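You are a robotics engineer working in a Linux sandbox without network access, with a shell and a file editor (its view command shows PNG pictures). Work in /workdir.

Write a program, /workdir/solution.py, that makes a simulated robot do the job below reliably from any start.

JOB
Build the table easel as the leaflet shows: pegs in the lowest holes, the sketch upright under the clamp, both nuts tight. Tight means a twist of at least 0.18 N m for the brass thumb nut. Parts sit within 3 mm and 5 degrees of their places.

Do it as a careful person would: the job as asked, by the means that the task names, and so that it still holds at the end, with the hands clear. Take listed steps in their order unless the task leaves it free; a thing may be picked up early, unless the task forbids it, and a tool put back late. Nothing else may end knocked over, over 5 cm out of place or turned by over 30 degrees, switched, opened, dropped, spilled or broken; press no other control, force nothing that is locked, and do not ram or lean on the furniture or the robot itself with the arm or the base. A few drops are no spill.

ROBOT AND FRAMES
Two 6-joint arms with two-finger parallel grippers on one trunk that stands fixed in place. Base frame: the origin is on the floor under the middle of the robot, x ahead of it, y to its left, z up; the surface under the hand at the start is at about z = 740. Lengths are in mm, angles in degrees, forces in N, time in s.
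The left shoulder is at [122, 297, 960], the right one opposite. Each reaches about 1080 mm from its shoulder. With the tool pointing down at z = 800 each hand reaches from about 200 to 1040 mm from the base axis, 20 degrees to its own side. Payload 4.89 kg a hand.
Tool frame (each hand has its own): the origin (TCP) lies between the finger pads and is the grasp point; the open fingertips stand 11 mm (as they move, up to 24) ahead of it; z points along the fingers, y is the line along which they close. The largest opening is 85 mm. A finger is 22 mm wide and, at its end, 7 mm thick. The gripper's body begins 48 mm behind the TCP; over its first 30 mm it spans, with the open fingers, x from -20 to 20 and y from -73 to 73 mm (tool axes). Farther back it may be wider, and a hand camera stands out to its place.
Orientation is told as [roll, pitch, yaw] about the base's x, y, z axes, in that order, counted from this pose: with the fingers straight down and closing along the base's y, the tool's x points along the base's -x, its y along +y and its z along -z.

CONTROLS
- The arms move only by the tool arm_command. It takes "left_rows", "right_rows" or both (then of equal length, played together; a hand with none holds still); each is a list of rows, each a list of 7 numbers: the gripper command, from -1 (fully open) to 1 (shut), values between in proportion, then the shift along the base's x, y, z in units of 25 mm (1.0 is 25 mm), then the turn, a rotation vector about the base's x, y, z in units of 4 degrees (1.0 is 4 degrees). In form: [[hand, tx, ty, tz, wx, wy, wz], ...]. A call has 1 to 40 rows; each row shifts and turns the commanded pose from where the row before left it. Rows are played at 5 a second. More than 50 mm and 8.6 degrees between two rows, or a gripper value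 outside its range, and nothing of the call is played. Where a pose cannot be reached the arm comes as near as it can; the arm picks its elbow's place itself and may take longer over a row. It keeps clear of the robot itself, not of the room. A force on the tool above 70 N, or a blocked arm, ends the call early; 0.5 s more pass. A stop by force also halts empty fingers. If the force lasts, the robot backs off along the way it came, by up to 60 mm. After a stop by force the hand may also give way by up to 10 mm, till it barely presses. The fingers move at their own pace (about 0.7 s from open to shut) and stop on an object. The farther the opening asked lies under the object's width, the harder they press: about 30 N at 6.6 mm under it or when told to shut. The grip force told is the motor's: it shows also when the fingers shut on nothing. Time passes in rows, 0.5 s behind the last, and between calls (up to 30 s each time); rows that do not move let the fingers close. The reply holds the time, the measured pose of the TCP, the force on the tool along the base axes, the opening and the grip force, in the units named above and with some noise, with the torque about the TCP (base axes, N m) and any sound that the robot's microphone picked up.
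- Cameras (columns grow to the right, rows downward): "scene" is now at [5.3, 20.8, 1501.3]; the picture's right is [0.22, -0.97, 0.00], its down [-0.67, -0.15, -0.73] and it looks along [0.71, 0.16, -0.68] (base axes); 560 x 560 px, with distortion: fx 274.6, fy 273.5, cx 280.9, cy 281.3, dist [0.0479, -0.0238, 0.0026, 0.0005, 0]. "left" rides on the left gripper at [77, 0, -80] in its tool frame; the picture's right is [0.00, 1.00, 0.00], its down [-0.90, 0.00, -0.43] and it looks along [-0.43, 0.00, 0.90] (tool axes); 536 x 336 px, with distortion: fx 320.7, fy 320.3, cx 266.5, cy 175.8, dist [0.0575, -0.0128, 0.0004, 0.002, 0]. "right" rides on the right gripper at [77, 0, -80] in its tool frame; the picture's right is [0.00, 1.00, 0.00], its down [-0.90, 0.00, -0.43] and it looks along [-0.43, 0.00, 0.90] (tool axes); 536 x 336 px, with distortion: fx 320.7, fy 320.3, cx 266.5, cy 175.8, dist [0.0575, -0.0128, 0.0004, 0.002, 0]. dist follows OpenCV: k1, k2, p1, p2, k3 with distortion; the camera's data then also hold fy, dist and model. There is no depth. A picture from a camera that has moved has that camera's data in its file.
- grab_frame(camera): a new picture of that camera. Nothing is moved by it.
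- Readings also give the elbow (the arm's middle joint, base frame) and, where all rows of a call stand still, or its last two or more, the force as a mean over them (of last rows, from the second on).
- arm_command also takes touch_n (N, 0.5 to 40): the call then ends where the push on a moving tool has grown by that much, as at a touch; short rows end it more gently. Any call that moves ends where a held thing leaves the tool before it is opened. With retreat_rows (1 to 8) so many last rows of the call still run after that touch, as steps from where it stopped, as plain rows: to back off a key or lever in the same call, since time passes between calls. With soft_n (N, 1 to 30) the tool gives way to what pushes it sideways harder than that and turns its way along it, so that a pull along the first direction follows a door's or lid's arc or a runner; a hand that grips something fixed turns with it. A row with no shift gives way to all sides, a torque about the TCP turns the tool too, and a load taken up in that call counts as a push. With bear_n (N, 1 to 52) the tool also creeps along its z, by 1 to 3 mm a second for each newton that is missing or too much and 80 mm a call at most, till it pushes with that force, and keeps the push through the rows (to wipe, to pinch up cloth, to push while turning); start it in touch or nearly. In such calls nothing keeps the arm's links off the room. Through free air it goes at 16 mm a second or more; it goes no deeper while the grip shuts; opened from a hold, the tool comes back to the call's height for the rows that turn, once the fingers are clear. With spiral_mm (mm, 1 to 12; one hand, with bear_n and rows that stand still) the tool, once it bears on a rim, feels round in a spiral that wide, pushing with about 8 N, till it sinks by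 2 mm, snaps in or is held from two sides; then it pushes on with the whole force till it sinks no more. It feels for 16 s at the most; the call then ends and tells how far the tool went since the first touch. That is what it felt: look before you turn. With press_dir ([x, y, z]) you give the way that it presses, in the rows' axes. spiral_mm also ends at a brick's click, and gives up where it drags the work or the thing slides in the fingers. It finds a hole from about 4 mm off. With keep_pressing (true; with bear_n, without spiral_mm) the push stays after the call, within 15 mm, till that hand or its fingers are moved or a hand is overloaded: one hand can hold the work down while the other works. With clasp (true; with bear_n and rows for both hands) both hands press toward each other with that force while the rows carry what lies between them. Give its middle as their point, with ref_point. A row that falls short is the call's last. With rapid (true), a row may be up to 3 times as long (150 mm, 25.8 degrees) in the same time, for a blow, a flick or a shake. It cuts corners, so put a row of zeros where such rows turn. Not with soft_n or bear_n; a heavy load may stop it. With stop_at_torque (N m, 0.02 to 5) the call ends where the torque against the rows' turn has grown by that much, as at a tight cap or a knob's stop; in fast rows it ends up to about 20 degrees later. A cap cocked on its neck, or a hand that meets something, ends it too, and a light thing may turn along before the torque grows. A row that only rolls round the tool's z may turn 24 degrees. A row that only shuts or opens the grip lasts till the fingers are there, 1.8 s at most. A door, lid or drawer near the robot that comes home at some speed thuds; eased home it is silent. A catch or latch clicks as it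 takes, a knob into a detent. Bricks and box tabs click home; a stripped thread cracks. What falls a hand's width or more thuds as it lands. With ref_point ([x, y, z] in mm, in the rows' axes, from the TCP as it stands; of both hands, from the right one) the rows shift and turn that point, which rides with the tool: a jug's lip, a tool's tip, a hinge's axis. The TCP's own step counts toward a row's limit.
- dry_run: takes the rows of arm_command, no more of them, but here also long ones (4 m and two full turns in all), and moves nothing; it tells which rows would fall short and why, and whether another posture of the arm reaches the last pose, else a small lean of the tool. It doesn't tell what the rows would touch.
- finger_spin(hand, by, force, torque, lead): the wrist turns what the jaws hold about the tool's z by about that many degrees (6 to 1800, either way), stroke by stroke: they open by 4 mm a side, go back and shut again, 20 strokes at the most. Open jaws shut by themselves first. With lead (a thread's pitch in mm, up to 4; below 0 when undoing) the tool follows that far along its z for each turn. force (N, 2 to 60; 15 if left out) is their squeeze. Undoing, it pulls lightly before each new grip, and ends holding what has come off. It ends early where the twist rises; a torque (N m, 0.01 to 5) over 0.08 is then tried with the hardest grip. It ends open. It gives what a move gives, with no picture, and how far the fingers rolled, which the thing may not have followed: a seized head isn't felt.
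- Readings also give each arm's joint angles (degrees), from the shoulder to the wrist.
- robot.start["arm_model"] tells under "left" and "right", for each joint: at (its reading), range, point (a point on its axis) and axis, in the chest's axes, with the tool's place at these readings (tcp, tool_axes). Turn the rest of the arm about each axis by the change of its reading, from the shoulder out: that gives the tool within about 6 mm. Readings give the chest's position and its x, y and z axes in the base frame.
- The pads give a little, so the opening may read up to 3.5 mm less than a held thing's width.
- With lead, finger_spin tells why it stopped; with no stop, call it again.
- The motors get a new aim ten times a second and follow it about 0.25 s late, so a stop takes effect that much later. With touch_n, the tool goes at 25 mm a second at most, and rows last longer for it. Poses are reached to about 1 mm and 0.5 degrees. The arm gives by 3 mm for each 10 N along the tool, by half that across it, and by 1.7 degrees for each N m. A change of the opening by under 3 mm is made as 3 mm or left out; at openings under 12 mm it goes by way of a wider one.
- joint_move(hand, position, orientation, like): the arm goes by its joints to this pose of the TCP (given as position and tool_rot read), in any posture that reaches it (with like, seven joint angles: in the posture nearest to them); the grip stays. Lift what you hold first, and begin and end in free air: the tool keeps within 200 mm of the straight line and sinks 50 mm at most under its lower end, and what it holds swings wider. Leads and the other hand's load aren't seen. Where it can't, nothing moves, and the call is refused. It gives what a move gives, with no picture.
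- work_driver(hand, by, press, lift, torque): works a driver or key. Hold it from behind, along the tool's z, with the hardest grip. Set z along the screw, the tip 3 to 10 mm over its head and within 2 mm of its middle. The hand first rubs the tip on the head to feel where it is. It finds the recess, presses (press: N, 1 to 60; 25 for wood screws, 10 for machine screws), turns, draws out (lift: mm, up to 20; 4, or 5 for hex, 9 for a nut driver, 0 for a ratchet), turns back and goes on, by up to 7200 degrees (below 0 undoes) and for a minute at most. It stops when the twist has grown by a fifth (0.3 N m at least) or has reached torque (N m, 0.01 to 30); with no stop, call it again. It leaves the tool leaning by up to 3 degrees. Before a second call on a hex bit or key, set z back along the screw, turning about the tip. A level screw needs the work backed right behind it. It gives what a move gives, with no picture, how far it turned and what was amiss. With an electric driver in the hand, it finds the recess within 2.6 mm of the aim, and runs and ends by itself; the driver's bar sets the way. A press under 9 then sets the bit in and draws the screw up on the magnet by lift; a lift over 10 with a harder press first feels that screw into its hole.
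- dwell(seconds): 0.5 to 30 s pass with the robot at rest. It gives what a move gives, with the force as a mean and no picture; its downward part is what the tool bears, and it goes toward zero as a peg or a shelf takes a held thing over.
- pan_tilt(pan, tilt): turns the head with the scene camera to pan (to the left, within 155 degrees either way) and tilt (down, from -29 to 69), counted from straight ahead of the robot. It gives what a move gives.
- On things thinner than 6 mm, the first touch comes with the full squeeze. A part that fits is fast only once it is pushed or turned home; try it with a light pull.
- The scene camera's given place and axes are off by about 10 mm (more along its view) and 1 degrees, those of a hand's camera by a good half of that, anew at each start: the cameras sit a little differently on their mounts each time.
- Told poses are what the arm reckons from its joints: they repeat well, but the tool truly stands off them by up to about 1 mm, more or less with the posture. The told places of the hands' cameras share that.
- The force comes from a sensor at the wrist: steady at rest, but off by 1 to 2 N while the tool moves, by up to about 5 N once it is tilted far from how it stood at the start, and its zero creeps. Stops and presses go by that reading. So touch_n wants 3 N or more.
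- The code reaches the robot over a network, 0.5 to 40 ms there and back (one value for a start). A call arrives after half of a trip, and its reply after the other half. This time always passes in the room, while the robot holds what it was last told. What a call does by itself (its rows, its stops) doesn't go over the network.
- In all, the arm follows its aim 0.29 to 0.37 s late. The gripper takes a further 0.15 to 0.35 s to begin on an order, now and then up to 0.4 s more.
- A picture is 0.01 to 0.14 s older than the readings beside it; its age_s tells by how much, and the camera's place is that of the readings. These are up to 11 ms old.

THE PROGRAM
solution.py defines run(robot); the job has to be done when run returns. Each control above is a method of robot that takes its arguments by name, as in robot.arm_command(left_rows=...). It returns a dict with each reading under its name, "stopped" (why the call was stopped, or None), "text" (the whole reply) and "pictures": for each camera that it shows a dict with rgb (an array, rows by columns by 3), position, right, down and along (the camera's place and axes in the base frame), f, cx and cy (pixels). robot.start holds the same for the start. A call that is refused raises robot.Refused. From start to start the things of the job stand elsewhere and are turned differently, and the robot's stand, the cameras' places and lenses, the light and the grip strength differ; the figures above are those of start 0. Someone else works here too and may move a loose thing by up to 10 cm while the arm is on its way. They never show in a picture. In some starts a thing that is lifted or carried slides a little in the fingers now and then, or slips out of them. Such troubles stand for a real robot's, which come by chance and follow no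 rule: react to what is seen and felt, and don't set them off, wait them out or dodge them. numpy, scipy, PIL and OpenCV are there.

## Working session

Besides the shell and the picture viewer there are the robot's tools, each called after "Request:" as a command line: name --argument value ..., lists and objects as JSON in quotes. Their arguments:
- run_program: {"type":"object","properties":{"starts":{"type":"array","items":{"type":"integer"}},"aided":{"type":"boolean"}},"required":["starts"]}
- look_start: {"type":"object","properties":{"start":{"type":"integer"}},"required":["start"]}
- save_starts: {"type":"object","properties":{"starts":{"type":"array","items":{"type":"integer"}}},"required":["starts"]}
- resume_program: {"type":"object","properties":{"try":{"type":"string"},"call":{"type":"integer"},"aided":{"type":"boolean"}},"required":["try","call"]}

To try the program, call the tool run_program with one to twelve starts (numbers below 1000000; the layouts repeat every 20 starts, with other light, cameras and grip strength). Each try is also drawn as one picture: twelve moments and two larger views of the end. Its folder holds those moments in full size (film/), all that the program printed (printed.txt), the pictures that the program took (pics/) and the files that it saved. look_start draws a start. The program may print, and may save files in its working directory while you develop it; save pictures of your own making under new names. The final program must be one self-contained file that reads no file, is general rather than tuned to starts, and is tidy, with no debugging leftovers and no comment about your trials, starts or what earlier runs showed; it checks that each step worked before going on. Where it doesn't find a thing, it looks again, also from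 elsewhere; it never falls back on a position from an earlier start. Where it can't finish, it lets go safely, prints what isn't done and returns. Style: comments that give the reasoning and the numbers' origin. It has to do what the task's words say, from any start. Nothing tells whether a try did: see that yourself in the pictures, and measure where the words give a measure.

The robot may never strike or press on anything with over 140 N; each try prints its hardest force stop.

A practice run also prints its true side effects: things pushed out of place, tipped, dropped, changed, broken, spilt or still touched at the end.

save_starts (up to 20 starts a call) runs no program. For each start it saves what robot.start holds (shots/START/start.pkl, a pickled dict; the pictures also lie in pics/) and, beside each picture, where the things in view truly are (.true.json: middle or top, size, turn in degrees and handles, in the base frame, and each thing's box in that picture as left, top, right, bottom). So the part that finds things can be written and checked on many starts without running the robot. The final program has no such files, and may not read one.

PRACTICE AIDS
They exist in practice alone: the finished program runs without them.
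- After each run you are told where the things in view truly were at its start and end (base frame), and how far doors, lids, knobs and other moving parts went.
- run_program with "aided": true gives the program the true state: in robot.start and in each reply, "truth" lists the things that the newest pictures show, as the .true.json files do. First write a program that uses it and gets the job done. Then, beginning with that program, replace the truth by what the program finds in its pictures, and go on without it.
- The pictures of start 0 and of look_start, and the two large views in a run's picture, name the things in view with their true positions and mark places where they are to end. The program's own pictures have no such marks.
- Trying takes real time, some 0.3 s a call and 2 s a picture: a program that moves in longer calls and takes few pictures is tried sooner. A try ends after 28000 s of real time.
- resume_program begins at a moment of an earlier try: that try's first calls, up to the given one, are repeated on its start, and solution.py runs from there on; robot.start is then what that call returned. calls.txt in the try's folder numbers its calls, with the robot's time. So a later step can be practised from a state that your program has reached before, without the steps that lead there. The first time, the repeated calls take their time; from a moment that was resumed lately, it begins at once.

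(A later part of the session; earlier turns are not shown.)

```bash
cd /workdir/dev; sed -n 450,875p p9_job.py
```

```text
        thing = arm.load
        views.append(arm.look())
        if self.in_hand(arm, views[-1]) < 0.3 and len(views) == 1:
            raise Trouble("the %s is not seen in the fingers" % thing.kind)
        views[-1].load = placed(thing.shape, arm.pose @ thing.held)
        if len(views) == 1:
            self.sight_easel(views)
        mates = sorted(self.built(["upright"]), key=lambda t: gap(t.place, place)[0])
        if thing.kind in ("upright", "cup"):
            mates = [self.base]
        elif thing.kind in ROUND:
            mates = mates[:1]
        for mate in mates:
            # An upright may lean any way within its play, which is 3 mm at its top.
            pivot, sigma = (self.base.pose @ place, (1.5, 1.5, 1, 0.3, 0.3, 0.3)) if mate is self.base else \
                (mate.pose @ shift(0, 0, SOCKET_DEPTH / 2), (1.2, 1.2, 0.7, 0.6, 0.6, 0.3))
            move, edges = fit(views, [mate], pivot, sigma, self.solids([mate, thing]), (10, 5, 2.5))
            if thing.kind == "nut":
                # A stud is hard to see against its washer, but the washer's rim shows where it
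                # is. The washer lies back by its 0.3 mm of play, unless it hangs on the thread.
                centred = mate.pose @ inv(mate.place) @ place @ shift(0, 0, -2)
                washer = Thing("washer", moved(centred, 0.3 * self.base.pose[:3, 1]))
                screens = self.solids([mate, thing, *self.built(["washer"])])
                both = fit(views, [mate, washer], pivot, sigma, screens, (14, 8, 4, 2.5))
                log("  stud alone", edges, "with washer", both[1])  #DEV
                move, edges = both if both[1] > min(edges, 0.55) else (move, edges)
            mate.pose = move @ mate.pose
            log("  mate", untwist(inv(pivot) @ move @ pivot), edges, "top", apply(inv(self.base.pose @ mate.place) @ mate.pose, (0, 0, POST)) - [0, 0, POST])  #DEV
        shot("line_" + thing.kind, views[-1], mates + [Thing(thing.kind, arm.pose @ thing.held)], self.solids(mates + [thing]))  #DEV
        one, two = (t.pose @ inv(t.place) @ place for t in (mates[0], mates[-1]))
        return one @ twist(untwist(inv(one) @ two) / 2), edges

    def press(self, arm, goal, fitting, idle):
        """Go along the goal's z until the push is reached, in short steps at the gates, and
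        give way to what pushes or twists the load aside. idle: the force and torque in free
        air. Returns how far the load then is from its place."""
        axes, drag, strains = goal[:3, :3], 0, 0
        for _ in range(80):
            load = arm.pose @ arm.load.held
            left = (inv(goal) @ load)[2, 3]
            force = (arm.force - idle[0]) @ axes
            torque = arm.torque - idle[1] + np.cross(arm.pose[:3, 3] - load[:3, 3], arm.force - idle[0]) / 1000
            log("    ", untwist(inv(goal) @ load), force, torque @ axes, arm.width)  #DEV
            # A snug part's drag is under 9 N at the first rim and grows by up to 2.5 N a mm.
            # At the end, 5 N more than the last drag show that the part is home.
            depth, at_end = fitting.gates[0] - 2 - left, left < fitting.stop + 1.5
            inside = depth > 0 and not at_end
            push = min(fitting.push, drag + 5 if at_end else 9 + 2.5 * max(depth, 0))
            strains += force[2] > push
            if strains > (3 if inside and arm.load.kind == "upright" else 0) \
                    or left < fitting.stop - (6 if fitting.stop else 3):
                break
            if load[:3, 2] @ axes[:, 2] < np.cos(np.radians(4)):    # no fit has that much play: it rides on a rim
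                break
            drag = max(force[2], 0) if inside else drag
            step = min(left - gate - 1 for gate in fitting.gates + [-1] if left > gate - 5)
            step = 0 if force[2] > push else np.clip(step, 2.5, np.clip(fitting.gates[0] / 4, 2.5, 18))
            # The arm bends by 0.15 mm a newton sideways; under 1.5 N and 0.08 N m the readings
            # are noise. A part that jams is eased by 4 degrees a N m, twice the arm's own give.
            give = np.where(np.abs(force[:2]) > 1.5, 0.15 * force[:2], 0)
            ease = np.clip(4 * torque, -0.8, 0.8) * (np.abs(torque) > 0.08) * (inside and force[2] > 3)
            about = shift(*load[:3, 3])
            aim = moved(about @ turn(ease) @ inv(about) @ arm.aim, axes @ [*give, -step])
            stopped = arm.line(aim, 4.5, touch_n=push + 4)
            if stopped:
                log("    stopped", stopped, arm.force)  #DEV
                strains += 1
        return (inv(goal) @ arm.pose @ arm.load.held)[2, 3]

    @staticmethod
    def feel(arm, goal, force, width):
        """Feel round in a spiral for the hole on whose rim the load bears. Only the depth
        tells whether it is found, as a snug part creeps in too slowly to be felt sinking."""
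        arm.play([arm.aim] * 5, bear_n=force, spiral_mm=width, press_dir=[float(v) for v in -goal[:3, 2]])
        log("  spiral", untwist(inv(goal) @ arm.pose @ arm.load.held), arm.force)  #DEV

    def touch_stud(self, arm, goal, fitting):
        """The height at which a nut that is held 4.5 mm aside lands on its stud's tip."""
        aside = moved(goal, 4.5 * arm.pose[:3, 1])
        arm.settle(aside @ shift(0, 0, fitting.gates[0] + 3) @ inv(arm.load.held))
        height = self.press(arm, aside, fitting, (arm.force, arm.torque))
        arm.line(moved(arm.pose, 3 * goal[:3, 2]))
        log("  tip", height)  #DEV
        return height

    def insert(self, arm, goal, fitting):
        """Press the load home; where it lands on a rim, lift it and try beside that spot."""
        thing, height = arm.load, fitting.gates[0] + 2
        # Heights are good to 1.5 mm, so the same one again and again may well be the end.
        limits = fitting.stop + fitting.doubt + 0.2 * np.arange(len(PROBES))
        if thing.kind == "nut":     # it sinks by 2.3 mm only, which shows in two touches side by side
            limits[:] = self.touch_stud(arm, goal, fitting) - 1.2
            height = limits[0] + 4
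        for (dx, dy), limit in zip(PROBES, limits):
            across = arm.pose[:3, 1]
            aim = moved(goal, dx * np.cross(goal[:3, 2], across) + dy * across)
            arm.settle(aim @ shift(0, 0, height) @ inv(thing.held))
            idle = arm.force, arm.torque
            left = self.press(arm, aim, fitting, idle)
            # The shoulder over the cup's foot catches on the rim from 0.5 mm off.
            if thing.kind == "cup" and left > 4:
                self.feel(arm, aim, 6, 2.5)
                left = self.press(arm, aim, fitting, idle)
            log("  landed", left, limit)  #DEV
            if left < limit:
                return
            log("  stuck", dx, dy, left)  #DEV
            height = left + 3
            if min(abs(left - gate) for gate in fitting.gates) > 4.5:
                break
            arm.line(moved(arm.pose, 3 * goal[:3, 2]))
        # It may only have slid in the fingers; and a board, if pulled, would take the uprights along.
        if left > fitting.safe:
            raise Trouble("the %s sticks %.0f mm short of its place" % (thing.kind, left))

    def drive(self, arm, goal, fitting):
        """Press a peg in. Its hole catches it from 0.7 mm off only, finer than the arm steps,
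        so from the rim it is felt in."""
        arm.settle(goal @ shift(0, 0, fitting.gates[0] + 2) @ inv(arm.load.held))
        idle = arm.force, arm.torque
        if self.press(arm, goal, fitting, idle) > fitting.safe:
            self.feel(arm, goal, 8, 3.5)
            if self.press(arm, goal, fitting, idle) > fitting.safe:
                raise Trouble("the peg does not find its hole")

    def poke(self, arm, peg):
        """Push a peg on with the shut fingers' foremost corner. It may take 15 N, and at
        about that it slides in a weak grip."""
        axis, start = peg[:3, 2], arm.aim
        corner = apply(start, (-10 * np.sign(start[:3, 0] @ axis), 0, 23))
        before = moved(start, apply(peg, (0, 0, 48 + 6)) - corner)
        arm.line(moved(start, 12 * axis))
        arm.jaws(0)
        if not arm.line(before, 5, touch_n=6):
            arm.line(moved(before, -30 * axis), 1.2, touch_n=20)
        log("  poked", untwist(inv(before) @ arm.pose), arm.force)  #DEV
        arm.line(moved(arm.pose, 14 * axis), 8)
        arm.line(moved(start, 12 * axis), 8)
        arm.jaws(26)

    def approach(self, arm, place):
        """Bring the load before its place, and return the pose that it is to end in."""
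        thing, fitting = arm.load, FITTINGS[arm.load.kind]
        goal, views = self.base.pose @ place, []

        def station(*look):
            return self.station(goal, inv(thing.held), fitting, *look)

        self.travel(arm, station(fitting.looks[0]))
        if thing.kind == "peg":
            self.brace(self.other(arm), goal, inv(thing.held))
        goal, edges = self.line_up(arm, place, views)
        arm.way_out = station()
        for look in fitting.looks[1:]:
            poses = between(arm.aim, station(look), 12)
            if self.room_along(arm, poses, self.obstacles(arm), close=True) > ENOUGH \
                    and not arm.play(poses + poses[-1:]):
                goal, edges = self.line_up(arm, place, views)
        # Other parts show by their depth that they are on their mates. A nut goes 1 mm deep only.
        if thing.kind == "nut" and edges < 0.45:
            raise Trouble("the stud is not seen well enough")
        if any(fitting.looks[-1][:2]):
            arm.line(station((0, 0, 10)), 12)
        return goal

    def offset(self, views, thing, starts, sigma=(2, 2, 3, 1, 1, 1)):
        """By the best of the fits from those starts: the share of a part's edges that are met,
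        and how its middle is shifted and turned from its pose."""
        middle, trials = shift(*thing.hull().mean(0)), []
        for start in starts:
            pose = thing.pose @ start
            move, edges = fit(views, [Thing(thing.kind, pose)], thing.pose @ middle, sigma, self.solids([thing]))
            offset = untwist(inv(thing.pose @ middle) @ move @ pose @ middle)
            trials.append((edges - np.abs(start[:3, 3]) @ (0.002, 0, 0.02), edges, offset))
        _, edges, offset = max(trials, key=lambda trial: trial[0])
        log("  result", thing.kind, offset, edges, len(views), [round(float(t[1]), 2) for t in trials])  #DEV
        [shot("done_" + thing.kind, v, [t for t in self.built() if t is not thing] + [Thing(thing.kind, thing.pose @ middle @ twist(offset) @ inv(middle))]) for v in views[:4]]  #DEV
        return edges, offset

    def inspect(self, arm, thing, goal):
        """The pose that a part is to end in, and its offset from there, or None if it is not
        seen: by a new picture, and if that does not show it, from other sides too. The
        canvas always needs those, as only its ends tell where it is on the ledge."""
        thing.pose, views, canvas = goal, [arm.look()], thing.kind == "canvas"
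        starts = [shift(x) for x in range(-20, 21, 5)] if canvas else [shift(0, 0, z) for z in (0, 5, 10)]
        if thing.kind == "peg":     # the push may have moved the base
            thing.pose = goal = self.sight_easel(views) @ goal
        for look_again in [True] if canvas else [False, True]:
            if look_again:
                self.other(arm).back_out()
                views += self.close_ups(arm, thing.middle())
            if canvas:
                self.sight_easel(views)
                thing.pose = goal = self.base.pose @ arm.hold.place
            edges, offset = self.offset(views, thing, starts)
            # In one picture, up to half of an absent part's edges fall on those of its mates.
            if edges > (0.47 if look_again else 0.6):
                return goal, offset
        return goal, None

    def finish(self, arm, goal, fitting):
        """Tighten the load if it is a nut, else take the push off it, and let go.
        Returns False for a nut that is not tight."""
        tight = arm.load.kind != "nut" or self.screw(arm)
        if arm.load.kind != "nut":
            arm.line(moved(arm.pose, goal[:3, 2] * 0.5))
        self.let_go(arm, arm.pose @ shift(0, 0, -fitting.retreat))
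        return tight

    def seat(self, arm):
        """Build the load in, let go, and make sure of it."""
        thing, fitting = arm.load, FITTINGS[arm.load.kind]
        goal = self.approach(arm, arm.hold.place)
        (self.drive if thing.kind == "peg" else self.insert)(arm, goal, fitting)
        tool = inv(thing.held)
        self.make_sure(arm, thing, goal, tool, self.finish(arm, goal, fitting))

    def stand_by(self, arm, thing, tool):
        """Bring the open hand before a part on the easel, to where it backs off after seating it."""
        arm.opening = arm.hold.grip.width + 12
        self.travel(arm, thing.pose @ tool @ shift(0, 0, -FITTINGS[thing.kind].retreat))

    def fallen_home(self, kind, place):
        """Whether a missing part has dropped into its place; then it is made sure of like any other."""
        thing = Thing(kind, self.base.pose @ place)
        for hold in sorted(self.seatings(thing, place), key=lambda hold: -hold.merit)[:1]:
            arm, thing.pose = hold.arm, self.base.pose @ hold.place
            arm.hold = hold
            self.park(self.other(arm))
            with self.minding([thing]):
                self.stand_by(arm, thing, hold.grip.tool)
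                goal, offset = self.inspect(arm, thing, thing.pose)
            if offset is not None:
                self.things.append(thing)
                self.make_sure(arm, thing, goal, hold.grip.tool, tight=kind != "nut")
                return True
        return False

    def make_sure(self, arm, thing, goal, tool, tight):
        """Look at a part that is let go. If it is short of its place, press it on where it is;
        pictures tell that to 1.5 mm for a peg, else to 2.5 mm. The canvas alone has no mates
        that centre it, and is set anew if it stands over 1.5 mm aside."""
        fitting, helper = FITTINGS[thing.kind], self.other(arm)
        for last in (False, False, True):
            goal, offset = self.inspect(arm, thing, goal)
            if offset is None:
                raise Trouble("the %s is not seen in its place" % thing.kind)
            aside, proud = offset[0] * (thing.kind == "canvas"), max(offset[2], 0)
            thing.pose = goal @ shift(aside, 0, proud)
            # A washer that hangs on its stud's thread is run down by the nut.
            down = thing.turned > RUN_DOWN or proud < {"peg": 1.5, "washer": np.inf}.get(thing.kind, 2.5)
            home = tight and down and abs(aside) < 1.5
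            if home or last:
                break
            log("  AGAIN", aside, proud, tight)  #DEV
            if gap(arm.aim, thing.pose @ tool)[0] > fitting.retreat + 30:
                self.stand_by(arm, thing, tool)
            arm.way_out = arm.aim
            if thing.kind == "peg":
                if helper.way_out is None:
                    self.brace(helper, goal, tool)
                self.poke(arm, thing.pose)
            # The hand stays turned as it is: after screwing, its joint may be at a stop.
            elif not arm.line(moved(arm.aim, (thing.pose @ tool - arm.aim)[:3, 3]), 5, touch_n=6):
                arm.jaws(0)
                arm.load, thing.held = thing, inv(tool)
                arm.hold, arm.gripped = arm.hold._replace(source=thing.pose), thing.held
                if thing.kind == "canvas":
                    arm.line(moved(arm.aim, 4 * goal[:3, 2]))
                    self.insert(arm, goal, fitting)
                elif thing.kind != "nut":
                    self.press(arm, goal, fitting._replace(push=fitting.push + 4), (arm.force, arm.torque))
                tight = self.finish(arm, goal, fitting)
            arm.back_out()
        off = np.hypot(aside, proud)
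        if not tight or (off > 3 and not home):
            self.flaws.append("a %s is %s" % (thing.kind, "%.0f mm from its place" % off if tight else "not tight"))
        thing.place = EASEL @ inv(FEET) @ arm.hold.place if thing.kind == "upright" else arm.hold.place
        for part in self.built():
            part.pose = self.base.pose @ part.place
        helper.back_out()
        self.park(helper)

    def screw(self, arm):
        """The nut is tightened to 0.28 N m, which leaves the sensor's 0.03 N m of noise three
        times over the 0.18 asked for. Returns whether that twist was reached. The turns tell
        how far down the nut is; the hand's own height strays by 3 mm over the strokes."""
        nut = arm.load

        def spin(by, torque):
            lead = float(np.sign(by))
            reply = arm.read(arm.robot.finger_spin(hand=arm.side, by=by, force=20, torque=torque, lead=lead))
            arm.aim = arm.pose
            nut.turned += reply["fingers rolled"]
            log("    spin", by, nut.turned, arm.width, arm.force, arm.torque)  #DEV
            if arm.width < arm.hold.grip.width - 3.5:
                arm.lost, nut.turned = True, 0
                raise Trouble("the nut has fallen off its stud")
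            return "rose to the torque asked" in str(reply["stopped"])

        freed = False
        for _ in range(6):
            # A grip of 20 N slips over the nut's ribs at about 0.24 N m. So once the fingers
            # have turned farther than the nut can, 0.23 N m has to do.
            if spin(1800, 0.23 if nut.turned > RUN_DOWN + 400 else 0.28):
                if nut.turned > RUN_DOWN or freed:
                    return True
                spin(-180, 0.6)     # a nut that binds high on its stud sits askew; a turn back frees it
                freed = True
        return False

    def nudge(self, arm, spot, depth):
        """Push with shut fingers against a spot's z, so deep past it, the hand leaning to its y.
        This goes by sight: pushed so high up, the easel gives way at a force that the wrist
        hardly feels."""
        balls, obstacles, ways = hand_balls(0), self.obstacles(arm), []
        for lean, aside, roll in itertools.product((20, 30, 40), (0, -30, 30), range(0, 360, 90)):
            tool = rz(aside) @ rx(-lean) @ rz(roll) @ DOWN
            tip = min(apply(tool, balls[:, :3]) - np.outer(balls[:, 3], Z), key=lambda point: point[2])
            way = [spot @ shift(*(height * Z - tip)) @ tool for height in (-depth, 4, 12, 30)]
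            if way[0][2, 2] < -0.3 and self.room_along(arm, way[1:], obstacles, 0, close=True) >= AMPLE - 1:
                ways.append((self.ease(arm, way[-1]) - lean / 10, way))
        arm.opening = 0
        for _, (end, _, near, far) in sorted(ways, key=lambda way: -way[0])[:3]:
            poses = self.route(arm, far)
            if poses is not None and not arm.play(poses):
                arm.way_out = far
                arm.jaws(0)
                arm.settle(near)
                arm.line(end, 1.5, rest=1, touch_n=6)
                log("  nudged", len(ways), (inv(spot) @ end)[:3, 2], (arm.pose - end)[:3, 3] @ spot[:3, :3], arm.force @ spot[:3, :3], arm.reply["stopped"])  #DEV
                arm.line(near, 1.5)
                return arm.back_out()
        log("  NO NUDGE", len(ways))  #DEV

    def check_canvas(self, last):
        """Only its weight keeps the canvas against the uprights. If a jolt moves it forward, the
        clamp, whose middle lies over the canvas's back edge, tips back by its 5 degrees of play.
        Either is pushed home if it is off by more than the pictures' doubt."""
        canvas, clamp = self.built(["canvas"]) + self.built(["clamp"])
        arms = sorted(self.arms, key=lambda arm: -arm.sign * self.base.pose[1, 3])
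        for arm, depth in zip(itertools.cycle(arms), (2, 2, 3, 3, None)):
            views = self.close_ups(arm, canvas.middle())
            self.sight_easel(views)
            seen = {canvas: self.offset(views, canvas, [shift(0, y) for y in (0, -2.5, -5)], (2, 2, 1, 2, 1, 1)),
                    clamp: self.offset(views, clamp, [rx(a) for a in (0, -4, 4)], (1, 1, 2, 3, 1, 1))}
            forward, tilt = -seen[canvas][1][1], seen[clamp][1][3]
            log("  TRUE", [(t["name"].split()[-1], t["centre"], t["tilt"]) for t in arm.robot.grab_frame(camera="scene").get("truth", []) if "canvas" in t["name"] and "holder" not in t["name"]])  #DEV
            if depth and forward > 0.8:
                self.nudge(arm, canvas.pose @ shift(0, -CANVAS[1] / 2, CANVAS[2] / 2) @ rx(90), depth)
            elif depth and abs(tilt) > 2.5:
                self.nudge(arm, clamp.pose @ shift(0, -24, BOARD) @ rz(180), depth - 1)
            else:
                break
        for thing, (edges, offset) in seen.items():
            if last and (edges < 0.47 or np.linalg.norm(offset[:3]) > 3 or np.linalg.norm(offset[3:]) > 4):
                self.flaws.append("the %s has not stayed in its place" % thing.kind)

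    # -- After a mishap -----------------------------------------------------
    def clear_hands(self):
        """Back out of close quarters, and put down what a hand still holds. That hand goes
        first, while the other may still hold the base."""
        for arm in sorted(self.arms, key=lambda arm: arm.load is None):
            if arm.lost:        # it is taken to lie under the hand until it is found again
                self.solids()
                thing, arm.load, arm.lost = arm.load, None, False
                thing.pose = moved(thing.pose, (0, 0, self.table - thing.outline()[:, 2].min()))
            if not arm.load and arm.opening == 0 and arm.width > 1:
                arm.jaws(arm.width + 12)
            arm.back_out()
        for arm in self.arms:
            if arm.load:
                self.park(self.other(arm))
                self.put_away(arm)

    def put_away(self, arm):
        """Set the load down as it lay before: where it came from, or on the bare table."""
        thing, hold = arm.load, arm.hold
        stand_in = Thing(thing.kind, hold.source)
        spots = itertools.chain([hold.source] * (thing.kind != "canvas"),
                                self.free_spots(stand_in, [self.base.footprint(40)]))
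        tried = []
        for spot in itertools.islice(spots, 400):
            if len(tried) < 3 and all(gap(spot, other)[0] > 80 for other in tried) \
                    and self.holds(thing, spot, [hold], setting=True):
                if self.set_down(arm, spot, doubt=True):
                    return
                tried.append(spot)
        raise Trouble("there is no room to put the %s down" % thing.kind)


def run(robot):
    job = Job(robot)
    tasks = [("setting the base", job.place_base), ("measuring", job.measure), ("making room", job.prepare)]
    for kind, place in STEPS:
        tasks.append(("fitting the " + kind, functools.partial(job.build, kind, place)))
        if kind in ("clamp", "cup"):
            tasks.append(("checking the canvas", functools.partial(job.check_canvas, last=kind == "cup")))
    troubles, unsure = [], True
    DEV["W"], total = job, len(tasks)  #DEV
    if RESUME: del tasks[:restore(job, pickle.loads(base64.b64decode(RESUME)))]; unsure = False  #DEV
    while tasks and troubles.count(tasks[0]) < 6:
        try:
            if unsure:
                job.clear_hands()
                job.survey(len(troubles))
                unsure = False
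                checkpoint(job, total - len(tasks))  #DEV
            tasks[0][1]()
            del tasks[0]
            checkpoint(job, total - len(tasks))  #DEV
            if total - len(tasks) >= STOP: return  #DEV
        except Exception as trouble:    # whatever it is, the remedy is to free the hands and look anew
            print("While %s: %s." % (tasks[0][0], trouble))
            log("TROUBLE", trouble, "" if isinstance(trouble, Trouble) else __import__("traceback").format_exc()); [shot("trouble", a.look(), [t for t in job.things if t.kind in SHAPES]) for a in job.arms if gap(a.pose, a.rest)[0] > 30]  #DEV
            if STRICT: return  #DEV
            troubles, unsure = troubles + tasks[:1], True
            job.doubted.add(job.latest)
    for last_step in [job.clear_hands] + [functools.partial(job.park, arm) for arm in job.arms]:
        try:
            last_step()
        except (Trouble, robot.Refused) as trouble:
            print("While clearing the hands: %s." % trouble)
    log("TRUTH", [(t["name"], t["centre"], t["yaw"], t["tilt"]) for t in robot.grab_frame(camera="scene").get("truth", [])])  #DEV
    undone = job.flaws + [name for name, _ in tasks]
    print("Not done: %s." % "; ".join(undone) if undone else "The easel is built.")
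```

```bash
cd /workdir/dev; ls ../runs/073_start176; tail -30 ../runs/073_start176/log.txt | cut -c1-220; python3 build.py resume=073_start176:109
```

```text
calls.txt
film
film.png
log.txt
pics
printed.txt
s001_sight_base.jpg
s002_sight_upright.jpg
s003_line_upright.jpg
s004_line_upright.jpg
s005_done_upright.jpg
s006_sight_upright.jpg
s007_line_upright.jpg
s008_line_upright.jpg
s009_done_upright.jpg
s010_sight_peg.jpg
s011_line_peg.jpg
s012_line_peg.jpg
s013_done_peg.jpg
s014_sight_peg.jpg
s015_line_peg.jpg
s016_line_peg.jpg
s017_done_peg.jpg
s018_sight_ledge.jpg
s019_line_ledge.jpg
s020_done_ledge.jpg
s021_sight_canvas.jpg
s022_line_canvas.jpg
s023_done_canvas.jpg
s024_done_canvas.jpg
s025_done_canvas.jpg
s026_done_canvas.jpg
s027_sight_clamp.jpg
s028_trouble.jpg
s029_hunt_clamp.jpg
s030_trouble.jpg
s031_hunt_clamp.jpg
s032_trouble.jpg
s033_hunt_clamp.jpg
s034_trouble.jpg
s035_hunt_clamp.jpg
s036_trouble.jpg
s037_hunt_clamp.jpg
s038_trouble.jpg
solution.py
state_00.pkl
state_01.pkl
state_02.pkl
state_03.pkl
state_04.pkl
state_05.pkl
state_06.pkl
state_07.pkl
state_08.pkl
state_09.pkl
state_109.pkl
state_209.pkl
state_309.pkl
state_409.pkl
state_509.pkl
v001.pkl
v002.pkl
v003.pkl
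v004.pkl
v005.pkl
v006.pkl
v007.pkl
v008.pkl
v009.pkl
v010.pkl
v011.pkl
v012.pkl
v013.pkl
v014.pkl
v015.pkl
v016.pkl
v017.pkl
v018.pkl
v019.pkl
v020.pkl
v021.pkl
v022.pkl
v023.pkl
v024.pkl
v025.pkl
v026.pkl
v027.pkl
v028.pkl
v029.pkl
v030.pkl
v031.pkl
v032.pkl
v033.pkl
v034.pkl
v035.pkl
v036.pkl
v037.pkl
v038.pkl
v039.pkl
v040.pkl
v041.pkl
v042.pkl
v043.pkl
v044.pkl
v045.pkl
v046.pkl
v047.pkl
v048.pkl
v049.pkl
v050.pkl
v051.pkl
v052.pkl
v053.pkl
v054.pkl
v055.pkl
v056.pkl
v057.pkl
v058.pkl
v059.pkl
v060.pkl
v061.pkl
v062.pkl
v063.pkl
v064.pkl
v065.pkl
v066.pkl
v067.pkl
v068.pkl
v069.pkl
v070.pkl
v071.pkl
v072.pkl
v073.pkl
v074.pkl
v075.pkl
v076.pkl
v077.pkl
v078.pkl
v079.pkl
v080.pkl
v081.pkl
v082.pkl
v083.pkl
v084.pkl
v085.pkl
v086.pkl
v087.pkl
v088.pkl
v089.pkl
v090.pkl
v091.pkl
v092.pkl
v093.pkl
v094.pkl
v095.pkl
v096.pkl
v097.pkl
v098.pkl
v099.pkl
v100.pkl
v101.pkl
v102.pkl
v103.pkl
v104.pkl
v105.pkl
v106.pkl
v107.pkl
v108.pkl
v109.pkl
v110.pkl
v111.pkl
v112.pkl
v113.pkl
v114.pkl
v115.pkl
v116.pkl
v117.pkl
v118.pkl
v119.pkl
v120.pkl
v121.pkl
v122.pkl
v123.pkl
v124.pkl
v125.pkl
v126.pkl
v127.pkl
v128.pkl
v129.pkl
v130.pkl
v131.pkl
v132.pkl
v133.pkl
v134.pkl
 664.6   seat washer 0.99 0.94291973
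 664.6   seat peg 0.28 0.034013603
 664.6   seat peg 0.30 0.05102041
 664.6   found rail 0.89 [794.92 319.97 739.82] 90
 664.6   found cup 0.80 [670.21 -59.78 739.82] 0
 677.7   arrived 1.62 0.25
 693.0   hunt clamp 0.54 [636.79 161.2  748.52] 4
 693.0     close 0.83 [635.48 160.68 758.75] tilt 26.84
 693.0 == checkpoint 409
 693.0 TROUBLE no hand can bring a clamp to its place 
 701.8   arrived 1.45 0.14
 718.2   arrived 1.75 0.30
 731.2   found easel 0.79 [566.66  79.31 739.82]
 731.2   found leaflet 0.51 [871.68 282.77 739.82] -101
 731.2   found block 0.92 [ 599.49 -233.18  739.82] 94
 731.2   seat nut 0.90 0.96153843
 731.2   seat nut 0.90 0.96153843
 731.2   seat washer 0.94 0.7953951
 731.2   seat washer 0.95 0.9206334
 731.2   seat peg 0.41 0.06184292
 731.2   seat peg 0.34 0.05102041
 731.2   found rail 0.86 [794.84 320.05 739.82] 90
 731.2   found cup 0.85 [670.88 -59.72 739.82] 0
 744.4   arrived 0.95 0.22
 759.7   hunt clamp 0.53 [637.27 159.59 748.52] 4
 759.7     close 0.82 [635.19 160.84 758.59] tilt 26.93
 759.7 == checkpoint 509
 759.7 TROUBLE no hand can bring a clamp to its place 
 768.5   arrived 1.78 0.22
 768.5 TRUTH [('easel base', [566.0, 79.0, 770.0], -70.0, 0), ('canvas ledge', [594.0, 89.0, 846.0], -70.0, 11), ('sketched canvas', [599.0, 91.0, 912.0], -70.0, 11), ('canvas clamp', [635.0, 161.0, 758.0], -71.0, 27), (
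resume at call [['283', '485.5', 's', 'arm_command'], ['284', '485.5', 's', 'grab_frame']] 485.5
2455 lines
```

Request:
resume_program --try "073_start176" --call 284 --aided true

```text
start 176: the program ran to its end; ended at 1138 s after 229 calls; force stops 0; side effects: none; picture: runs/074_start176/film.png
truly, at the start (base frame, mm): easel base middle [609.0, 91.0, 770.0], turned -171.0 degrees; canvas ledge middle [645.0, 326.0, 749.0], turned -94.0 degrees; sketched canvas middle [872.0, -110.0, 811.0], turned -106.0 degrees; canvas clamp middle [735.0, 363.0, 749.0], turned -86.0 degrees; top rail middle [795.0, 320.0, 746.0], turned -90.0 degrees; steel water cup middle [671.0, -60.0, 765.0], turned -176.0 degrees; easel upright middle [515.0, 378.0, 748.0], turned -3.0 degrees; ledge peg middle [477.0, -33.0, 764.0], turned -153.0 degrees; brass washer middle [571.0, -164.0, 769.0], turned -86.0 degrees; easel upright middle [568.0, 365.0, 748.0], turned -3.0 degrees; ledge peg middle [611.0, -65.0, 764.0], turned -133.0 degrees; brass washer middle [575.0, -219.0, 769.0], turned -86.0 degrees; brass thumb nut middle [576.0, -294.0, 767.0], turned -86.0 degrees; brass thumb nut middle [631.0, -290.0, 767.0], turned -86.0 degrees; small parts block middle [599.0, -232.0, 754.0], turned -86.0 degrees; canvas holder middle [872.0, -110.0, 755.0], turned -106.0 degrees
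truly, at the end (base frame, mm): easel base middle [566.0, 79.0, 770.0], turned -70.0 degrees; canvas ledge middle [594.0, 90.0, 845.0], turned -70.0 degrees; sketched canvas middle [599.0, 92.0, 912.0], turned -70.0 degrees; canvas clamp middle [618.0, 98.0, 976.0], turned -70.0 degrees; top rail middle [631.0, 103.0, 998.0], turned 110.0 degrees; steel water cup middle [547.0, -15.0, 774.0], turned 114.0 degrees; easel upright middle [630.0, 39.0, 888.0], turned -70.0 degrees; ledge peg middle [563.0, 142.0, 831.0], turned 114.0 degrees; easel upright middle [589.0, 151.0, 888.0], turned -70.0 degrees; ledge peg middle [604.0, 30.0, 831.0], turned 82.0 degrees; brass thumb nut middle [613.0, 160.0, 1014.0], turned -80.0 degrees; brass thumb nut middle [653.0, 47.0, 1014.0], turned -51.0 degrees
The easel is built.
```

```bash
cd /workdir/runs/074_start176; cat printed.txt; grep -v '^ *[0-9.]*      ' log.txt | cut -c1-200 | head -70
```

```text
The easel is built.
 485.5 take clamp left merit -29.5 cost 26.7 opening 72
 493.2   arrived 2.56 0.26
 493.2 sight clamp [-0.14 -0.19  0.09  0.    0.    0.02] 0.92
 496.4   down [ 0.54 -0.03  0.03  0.21  0.08  0.21] [ 0.4 -0.6  0.6] None 
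 498.7   shut [ 0.5  -0.08 -0.05  0.21  0.08  0.21] 50.20 20.60 [ 0.45 -0.59  0.76]
 504.3   arrived 0.38 0.27
 504.3   in hand [-0.22  0.04 -0.1   0.01 -0.    0.26] 0.78
 504.3   loose [-0.27 -0.12 -0.  ] 0.80 0.80
 508.7    # left ['stopped in row 17 (left hand): TOUCH'] [-1.3  1.2 -1.1] 50.20
 508.7   set down [0.36 0.51 0.69] [-0.6  1.7  0.7] stopped in row 17 (left hand): the force on the tool changed by as much as was asked; the commanded pose now lies on the row's line, as far along as
 512.1 take clamp left merit 0.0 cost 0.0 opening 72
 513.9   arrived 0.32 0.37
 513.9 sight clamp [ 0.26  0.6   0.74  0.   -0.    0.15] 0.96
 517.1   down [ 0.02  0.11 -0.29 -0.1   0.1   0.49] [-0.3  0.2 -0.1] None 
 519.0   shut [ 0.05  0.02 -0.29 -0.1  -0.    0.29] 50.20 20.40 [-0.35  0.44  0.31]
 526.4   arrived 0.73 0.13
 526.4   in hand [ 0.13 -0.02 -0.03  0.    0.    0.16] 0.82
 526.4   easel [-0.38  0.49  0.34 -0.    0.   -0.29] 0.87
 526.4   mate [-0.22  0.09  0.05  0.14 -0.09  0.  ] 0.54 top [-0.56 -0.46  0.05]
 526.4   mate [-0.24  0.07  0.23  0.    0.06  0.01] 0.86 top [-0.    0.05  0.23]
 528.7   in hand [ 0.15 -0.01 -0.04  0.    0.    0.17] 0.85
 528.7   mate [-0.52  0.48 -0.19  0.1   0.2   0.  ] 0.85 top [-0.32 -0.35 -0.14]
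 528.7   mate [-0.15  0.04  0.2  -0.01  0.05  0.01] 0.87 top [0.03 0.14 0.43]
 548.6   landed -1.37 2.50
 552.8   result clamp [ 0.02  0.53 -1.07 -0.11  0.02  0.16] 0.90 1 [0.9, 0.71, 0.66]
 552.8 == checkpoint 10
 566.0   easel [ 0.59 -0.65 -0.08 -0.   -0.    0.19] 0.83
 566.0   result canvas [-0.13  0.96 -0.97 -0.28 -0.04  0.3 ] 0.96 5 [0.96, 0.96, 0.95]
 566.0   result clamp [ 0.19  1.26 -0.5  -0.17 -0.05  0.04] 0.92 5 [0.92, 0.92, 0.92]
 566.0   TRUE [('ledge', [594.0, 89.0, 845.0], 11), ('canvas', [599.0, 91.0, 912.0], 11), ('clamp', [618.0, 98.0, 976.0], 11)]
 566.0 == checkpoint 11
 566.0 take rail left merit 0.0 cost 0.0 opening 46
 571.1   arrived 2.41 0.33
 571.1 sight rail [ 0.09 -0.23  0.1   0.    0.    0.09] 0.96
 574.3   down [-0.09  0.49  0.03  0.1  -0.   -0.08] [-0.3  0.1  0. ] None 
 576.2   shut [-0.09  0.49 -0.07  0.1  -0.   -0.08] 24.10 20.90 [-0.32  0.18  0.22]
 584.7   arrived 1.97 0.29
 584.7   in hand [ 0.3   0.22 -0.1   0.   -0.01 -0.02] 0.70
 584.7   loose [ 0.3  -1.14 -0.  ] 0.77 0.77
 584.7   easel [ 0.04  1.02  0.05 -0.   -0.    0.09] 0.90
 584.7   mate [ 0.13  0.07 -0.04 -0.06  0.12  0.  ] 0.43 top [ 0.6   0.3  -0.04]
 584.7   mate [ 0.05 -0.09  0.09 -0.03  0.    0.  ] 0.90 top [0.05 0.02 0.09]
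 587.3   in hand [ 0.3   0.21 -0.11  0.   -0.01  0.  ] 0.72
 587.3   loose [ 0.31 -1.06 -0.  ] 0.88 0.87
 587.3   SLID
 587.3   mate [ 0.02  0.04  0.08  0.01 -0.12 -0.01] 0.93 top [0.15 0.29 0.04]
 587.3   mate [ 0.04 -0.09  0.08 -0.03 -0.    0.  ] 0.90 top [0.07 0.03 0.17]
 601.9   landed -0.22 2.50
 606.0   result rail [ 0.27  0.23 -0.95 -0.02  0.03 -0.15] 0.91 1 [0.91, 0.91, 0.75]
 606.0 == checkpoint 12
 606.0 take washer left merit -5.7 cost 0.0 opening 43
 611.3   arrived 0.68 0.16
 611.3 sight washer [ 0.31  0.36  0.06 -0.   -0.   -0.  ] 0.90
 614.5   down [ 0.28  0.33 -0.97 -0.    0.1   0.12] [ 0.   0.4 -0.5] None 
 616.4   shut [ 0.28  0.33 -0.97 -0.    0.1   0.12] 20.10 20.60 [ 0.08  0.36 -0.33]
 623.7   arrived 2.08 0.36
 623.7   in hand [ 0.12 -0.01 -0.   -0.    0.   -0.  ] 0.79
 623.7   loose [ 0.22 -0.14 -0.  ] 0.79 0.79
 623.7   easel [-0.36  0.25 -0.43 -0.   -0.    0.  ] 0.66
 623.7   mate [ 0.05  0.1   0.02 -0.12  0.05 -0.  ] 0.81 top [0.23 0.56 0.02]
 625.8   in hand [ 0.1  -0.01  0.   -0.   -0.   -0.  ] 0.83
 625.8   mate [-0.12 -0.05  0.44  0.02 -0.08  0.  ] 0.82 top [-0.18  0.43  0.47]
 628.2   in hand [ 0.1   0.01 -0.   -0.    0.    0.  ] 0.75
 628.2   loose [ 0.16 -0.07 -0.  ] 0.75 0.75
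 628.2   mate [-0.05 -0.02  0.29 -0.02 -0.03  0.  ] 0.76 top [-0.35  0.48  0.75]
 630.2   in hand [ 0.1  0.  -0.  -0.  -0.   0. ] 0.77
 630.2   loose [ 0.15 -0.06 -0.  ] 0.77 0.77
 630.2   mate [-0.02 -0.03  0.13 -0.02 -0.03  0.  ] 0.79 top [-0.48  0.52  0.88]
 638.4   landed 1.68 5.90
 642.5   result washer [ 0.64 -0.48 -1.   -0.02  0.03  0.  ] 0.78 1 [0.78, 0.27, 0.23]
```

View /workdir/runs/074_start176/film.png

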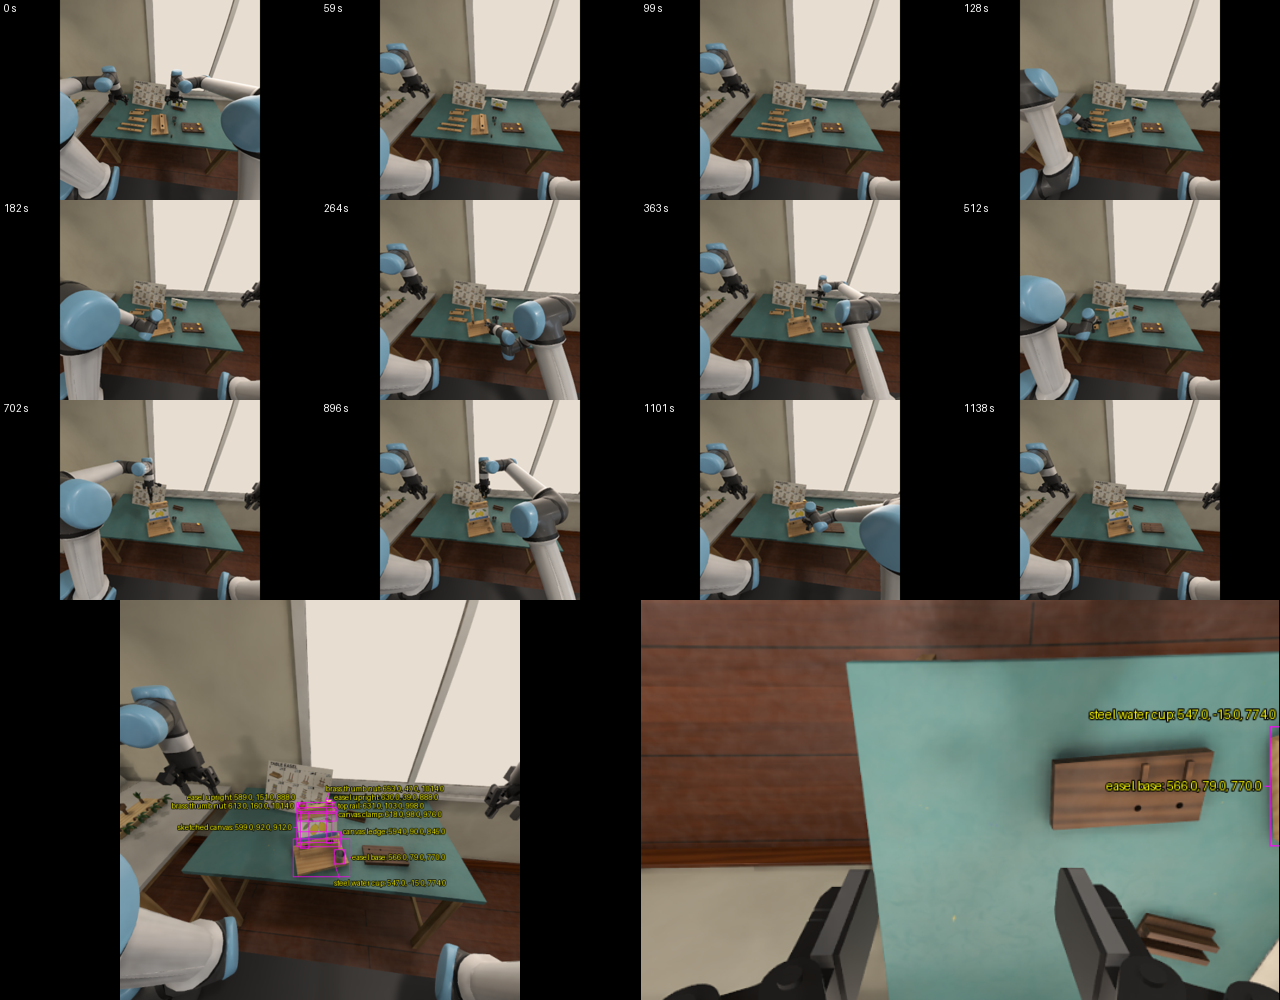

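```bash
cd /workdir/dev; python3 build.py final; cd ..; grep -n "DEV\|log(\|shot(\|truth\|pickle\|open(" solution.py; awk 'length>120{print FILENAME": "FNR": "length}' solution.py; python3 -m py_compile solution.py && echo ok; python3 -m pyflakes solution.py 2>/dev/null; sed -n 1,60p solution.py; diff dev/final_054.py solution.py | head -220
```

```text
2361 lines
403:        r, g, b = np.moveaxis(np.log(cv2.GaussianBlur(self.rgb.astype(np.float32), (0, 0), 0.8) + 4), 2, 0)
ok
"""Builds the table easel in the leaflet's order.

The hand cameras survey the table, and each part is found by its colour and then by fitting
its edges. The base is set where both arms reach well. Every part is looked at before it is
taken, measured in the fingers together with its mates, pressed home by feel, and looked at
again once it is let go. After any mishap the hands are freed and the table is surveyed anew.
"""
import collections
import contextlib
import copy
import functools
import itertools

import cv2
import numpy as np
from scipy import ndimage
from scipy.spatial.distance import cdist
from scipy.spatial.transform import Rotation

# ---------------------------------------------------------------------------
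# Poses: 4 x 4 matrices, lengths in mm, angles in degrees.
# ---------------------------------------------------------------------------
X, Y, Z = np.eye(3)
inv = np.linalg.inv


def unit(v):
    v = np.asarray(v, float)
    return v / np.linalg.norm(v, axis=-1, keepdims=True)


def shift(x=0.0, y=0.0, z=0.0):
    T = np.eye(4)
    T[:3, 3] = x, y, z
    return T


def turn(rotvec):
    T = np.eye(4)
    T[:3, :3] = cv2.Rodrigues(np.radians(np.asarray(rotvec, float)))[0]
    return T


def rx(a):
    return turn(X * a)


def ry(a):
    return turn(Y * a)


def rz(a):
    return turn(Z * a)


def apply(T, points):
    return np.asarray(points, float) @ T[:3, :3].T + T[:3, 3]


def rotvec_of(T):
1209a1210
> LAST_RESORT = 20.0  # grips of this cost are less firm, and are only offered after a mishap
1249a1251,1258
>     def last_resorts(floor, length, width):
>         """For a board that has fallen against something: by its middle or an end, and also 4 mm
>         less deep, as one finger would meet the table if the board leans."""
>         spots = [(0, lean) for lean in (0, -25, 25)]
>         spots += itertools.product((14 - length / 2, length / 2 - 14), (0, -25, 25, -45, 45))
>         return [(floor @ way @ shift(x, 0, lift), width, lean, 0, LAST_RESORT + lift + abs(x) / 25)
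>                 for way in all_round(180) for x, lean in spots for lift in (0, 4)]
> 
1252,1253c1261,1263
<         return [(shift(side * (length / 2 - 14), y, z) @ rx(-roll) @ rz(90 - 90 * side * np.sign(lean)),
<                  width, lean, 0, 10) for side in (-1, 1) for lean in (-45, 45)]
---
>         floor = shift(0, y, z) @ rx(-roll)
>         return [(floor @ shift(side * (length / 2 - 14)) @ rz(90 - 90 * side * np.sign(lean)), width, lean, 0, 10)
>                 for side in (-1, 1) for lean in (-45, 45)] + last_resorts(floor, length, width)
1262c1272,1273
<         + plain(along_post(120, 8), 22, 10) + plain(rz(90) @ along_post(120, 11), 16, 10),
---
>         + [grip for floor, width in ((along_post(120, 8), 22), (rz(90) @ along_post(120, 11), 16))
>            for grip in plain(floor, width, 10) + last_resorts(floor, 225, width)],
1273c1284,1285
<         + by_end(200, -9, 13, 180, 50) + by_end(200, -6, 6, 90, 12) + by_end(200, -12, 8.7, -90, 17.4),
---
>         + by_end(200, -9, 13, 180, 50) + by_end(200, -6, 6, 90, 12) + by_end(200, -12, 8.7, -90, 17.4)
>         + last_resorts(shift(0, -9, 1.5), 200, 50),
1320a1333
>         self.doubted = set()    # kinds that a hand has had trouble with: they may lie any way
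1337a1351
>         offered = [g for g in grips(thing.kind) if g.cost < LAST_RESORT or thing.kind in self.doubted]
1340c1354
<             choice = [Hold(-g.cost, arm, g) for g in grips(thing.kind)] if among is None else among
---
>             choice = [Hold(-g.cost, arm, g) for g in offered] if among is None else among
1569d1582
<         self.doubted = set()    # kinds that a hand has had trouble with: they may lie any way
2102a2116,2127
>     def offset(self, views, thing, starts, sigma=(2, 2, 3, 1, 1, 1)):
>         """By the best of the fits from those starts: the share of a part's edges that are met,
>         and how its middle is shifted and turned from its pose."""
>         middle, trials = shift(*thing.hull().mean(0)), []
>         for start in starts:
>             pose = thing.pose @ start
>             move, edges = fit(views, [Thing(thing.kind, pose)], thing.pose @ middle, sigma, self.solids([thing]))
>             offset = untwist(inv(thing.pose @ middle) @ move @ pose @ middle)
>             trials.append((edges - np.abs(start[:3, 3]) @ (0.002, 0, 0.02), edges, offset))
>         _, edges, offset = max(trials, key=lambda trial: trial[0])
>         return edges, offset
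> 
2109d2133
<         middle = thing.hull().mean(0)
2119,2124c2143
<             trials = []
<             for start in starts:
<                 move, edges = fit(views, [Thing(thing.kind, goal @ start)], goal @ shift(*middle),
<                                   (2, 2, 3, 1, 1, 1), self.solids([thing]))
<                 trials.append((edges - np.abs(start[:3, 3]) @ (0.002, 0, 0.02), edges, move @ goal @ start))
<             _, edges, found = max(trials, key=lambda trial: trial[0])
---
>             edges, offset = self.offset(views, thing, starts)
2127c2146
<                 return goal, apply(inv(goal) @ found, middle) - middle
---
>                 return goal, offset
2238a2258,2301
>     def nudge(self, arm, spot, depth):
>         """Push with shut fingers against a spot's z, so deep past it, the hand leaning to its y.
>         This goes by sight: pushed so high up, the easel gives way at a force that the wrist
>         hardly feels."""
>         balls, obstacles, ways = hand_balls(0), self.obstacles(arm), []
>         for lean, aside, roll in itertools.product((20, 30, 40), (0, -30, 30), range(0, 360, 90)):
>             tool = rz(aside) @ rx(-lean) @ rz(roll) @ DOWN
>             tip = min(apply(tool, balls[:, :3]) - np.outer(balls[:, 3], Z), key=lambda point: point[2])
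>             way = [spot @ shift(*(height * Z - tip)) @ tool for height in (-depth, 4, 12, 30)]
>             if way[0][2, 2] < -0.3 and self.room_along(arm, way[1:], obstacles, 0, close=True) >= AMPLE - 1:
>                 ways.append((self.ease(arm, way[-1]) - lean / 10, way))
>         arm.opening = 0
>         for _, (end, _, near, far) in sorted(ways, key=lambda way: -way[0])[:3]:
>             poses = self.route(arm, far)
>             if poses is not None and not arm.play(poses):
>                 arm.way_out = far
>                 arm.jaws(0)
>                 arm.settle(near)
>                 arm.line(end, 1.5, rest=1, touch_n=6)
>                 arm.line(near, 1.5)
>                 return arm.back_out()
> 
>     def check_canvas(self, last):
>         """Only its weight keeps the canvas against the uprights. If a jolt moves it forward, the
>         clamp, whose middle lies over the canvas's back edge, tips back by its 5 degrees of play.
>         Either is pushed home if it is off by more than the pictures' doubt."""
>         canvas, clamp = self.built(["canvas"]) + self.built(["clamp"])
>         arms = sorted(self.arms, key=lambda arm: -arm.sign * self.base.pose[1, 3])
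>         for arm, depth in zip(itertools.cycle(arms), (2, 2, 3, 3, None)):
>             views = self.close_ups(arm, canvas.middle())
>             self.sight_easel(views)
>             seen = {canvas: self.offset(views, canvas, [shift(0, y) for y in (0, -2.5, -5)], (2, 2, 1, 2, 1, 1)),
>                     clamp: self.offset(views, clamp, [rx(a) for a in (0, -4, 4)], (1, 1, 2, 3, 1, 1))}
>             forward, tilt = -seen[canvas][1][1], seen[clamp][1][3]
>             if depth and forward > 0.8:
>                 self.nudge(arm, canvas.pose @ shift(0, -CANVAS[1] / 2, CANVAS[2] / 2) @ rx(90), depth)
>             elif depth and abs(tilt) > 2.5:
>                 self.nudge(arm, clamp.pose @ shift(0, -24, BOARD) @ rz(180), depth - 1)
>             else:
>                 break
>         for thing, (edges, offset) in seen.items():
>             if last and (edges < 0.47 or np.linalg.norm(offset[:3]) > 3 or np.linalg.norm(offset[3:]) > 4):
>                 self.flaws.append("the %s has not stayed in its place" % thing.kind)
> 
2275c2338,2341
<     tasks += [("fitting the " + kind, functools.partial(job.build, kind, place)) for kind, place in STEPS]
---
>     for kind, place in STEPS:
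>         tasks.append(("fitting the " + kind, functools.partial(job.build, kind, place)))
>         if kind in ("clamp", "cup"):
>             tasks.append(("checking the canvas", functools.partial(job.check_canvas, last=kind == "cup")))
```

```bash
cd /workdir; cp solution.py dev/final_074.py; md5sum solution.py
```

```text
f38b8289f03a2285bea95192a1c3d77e  solution.py
```

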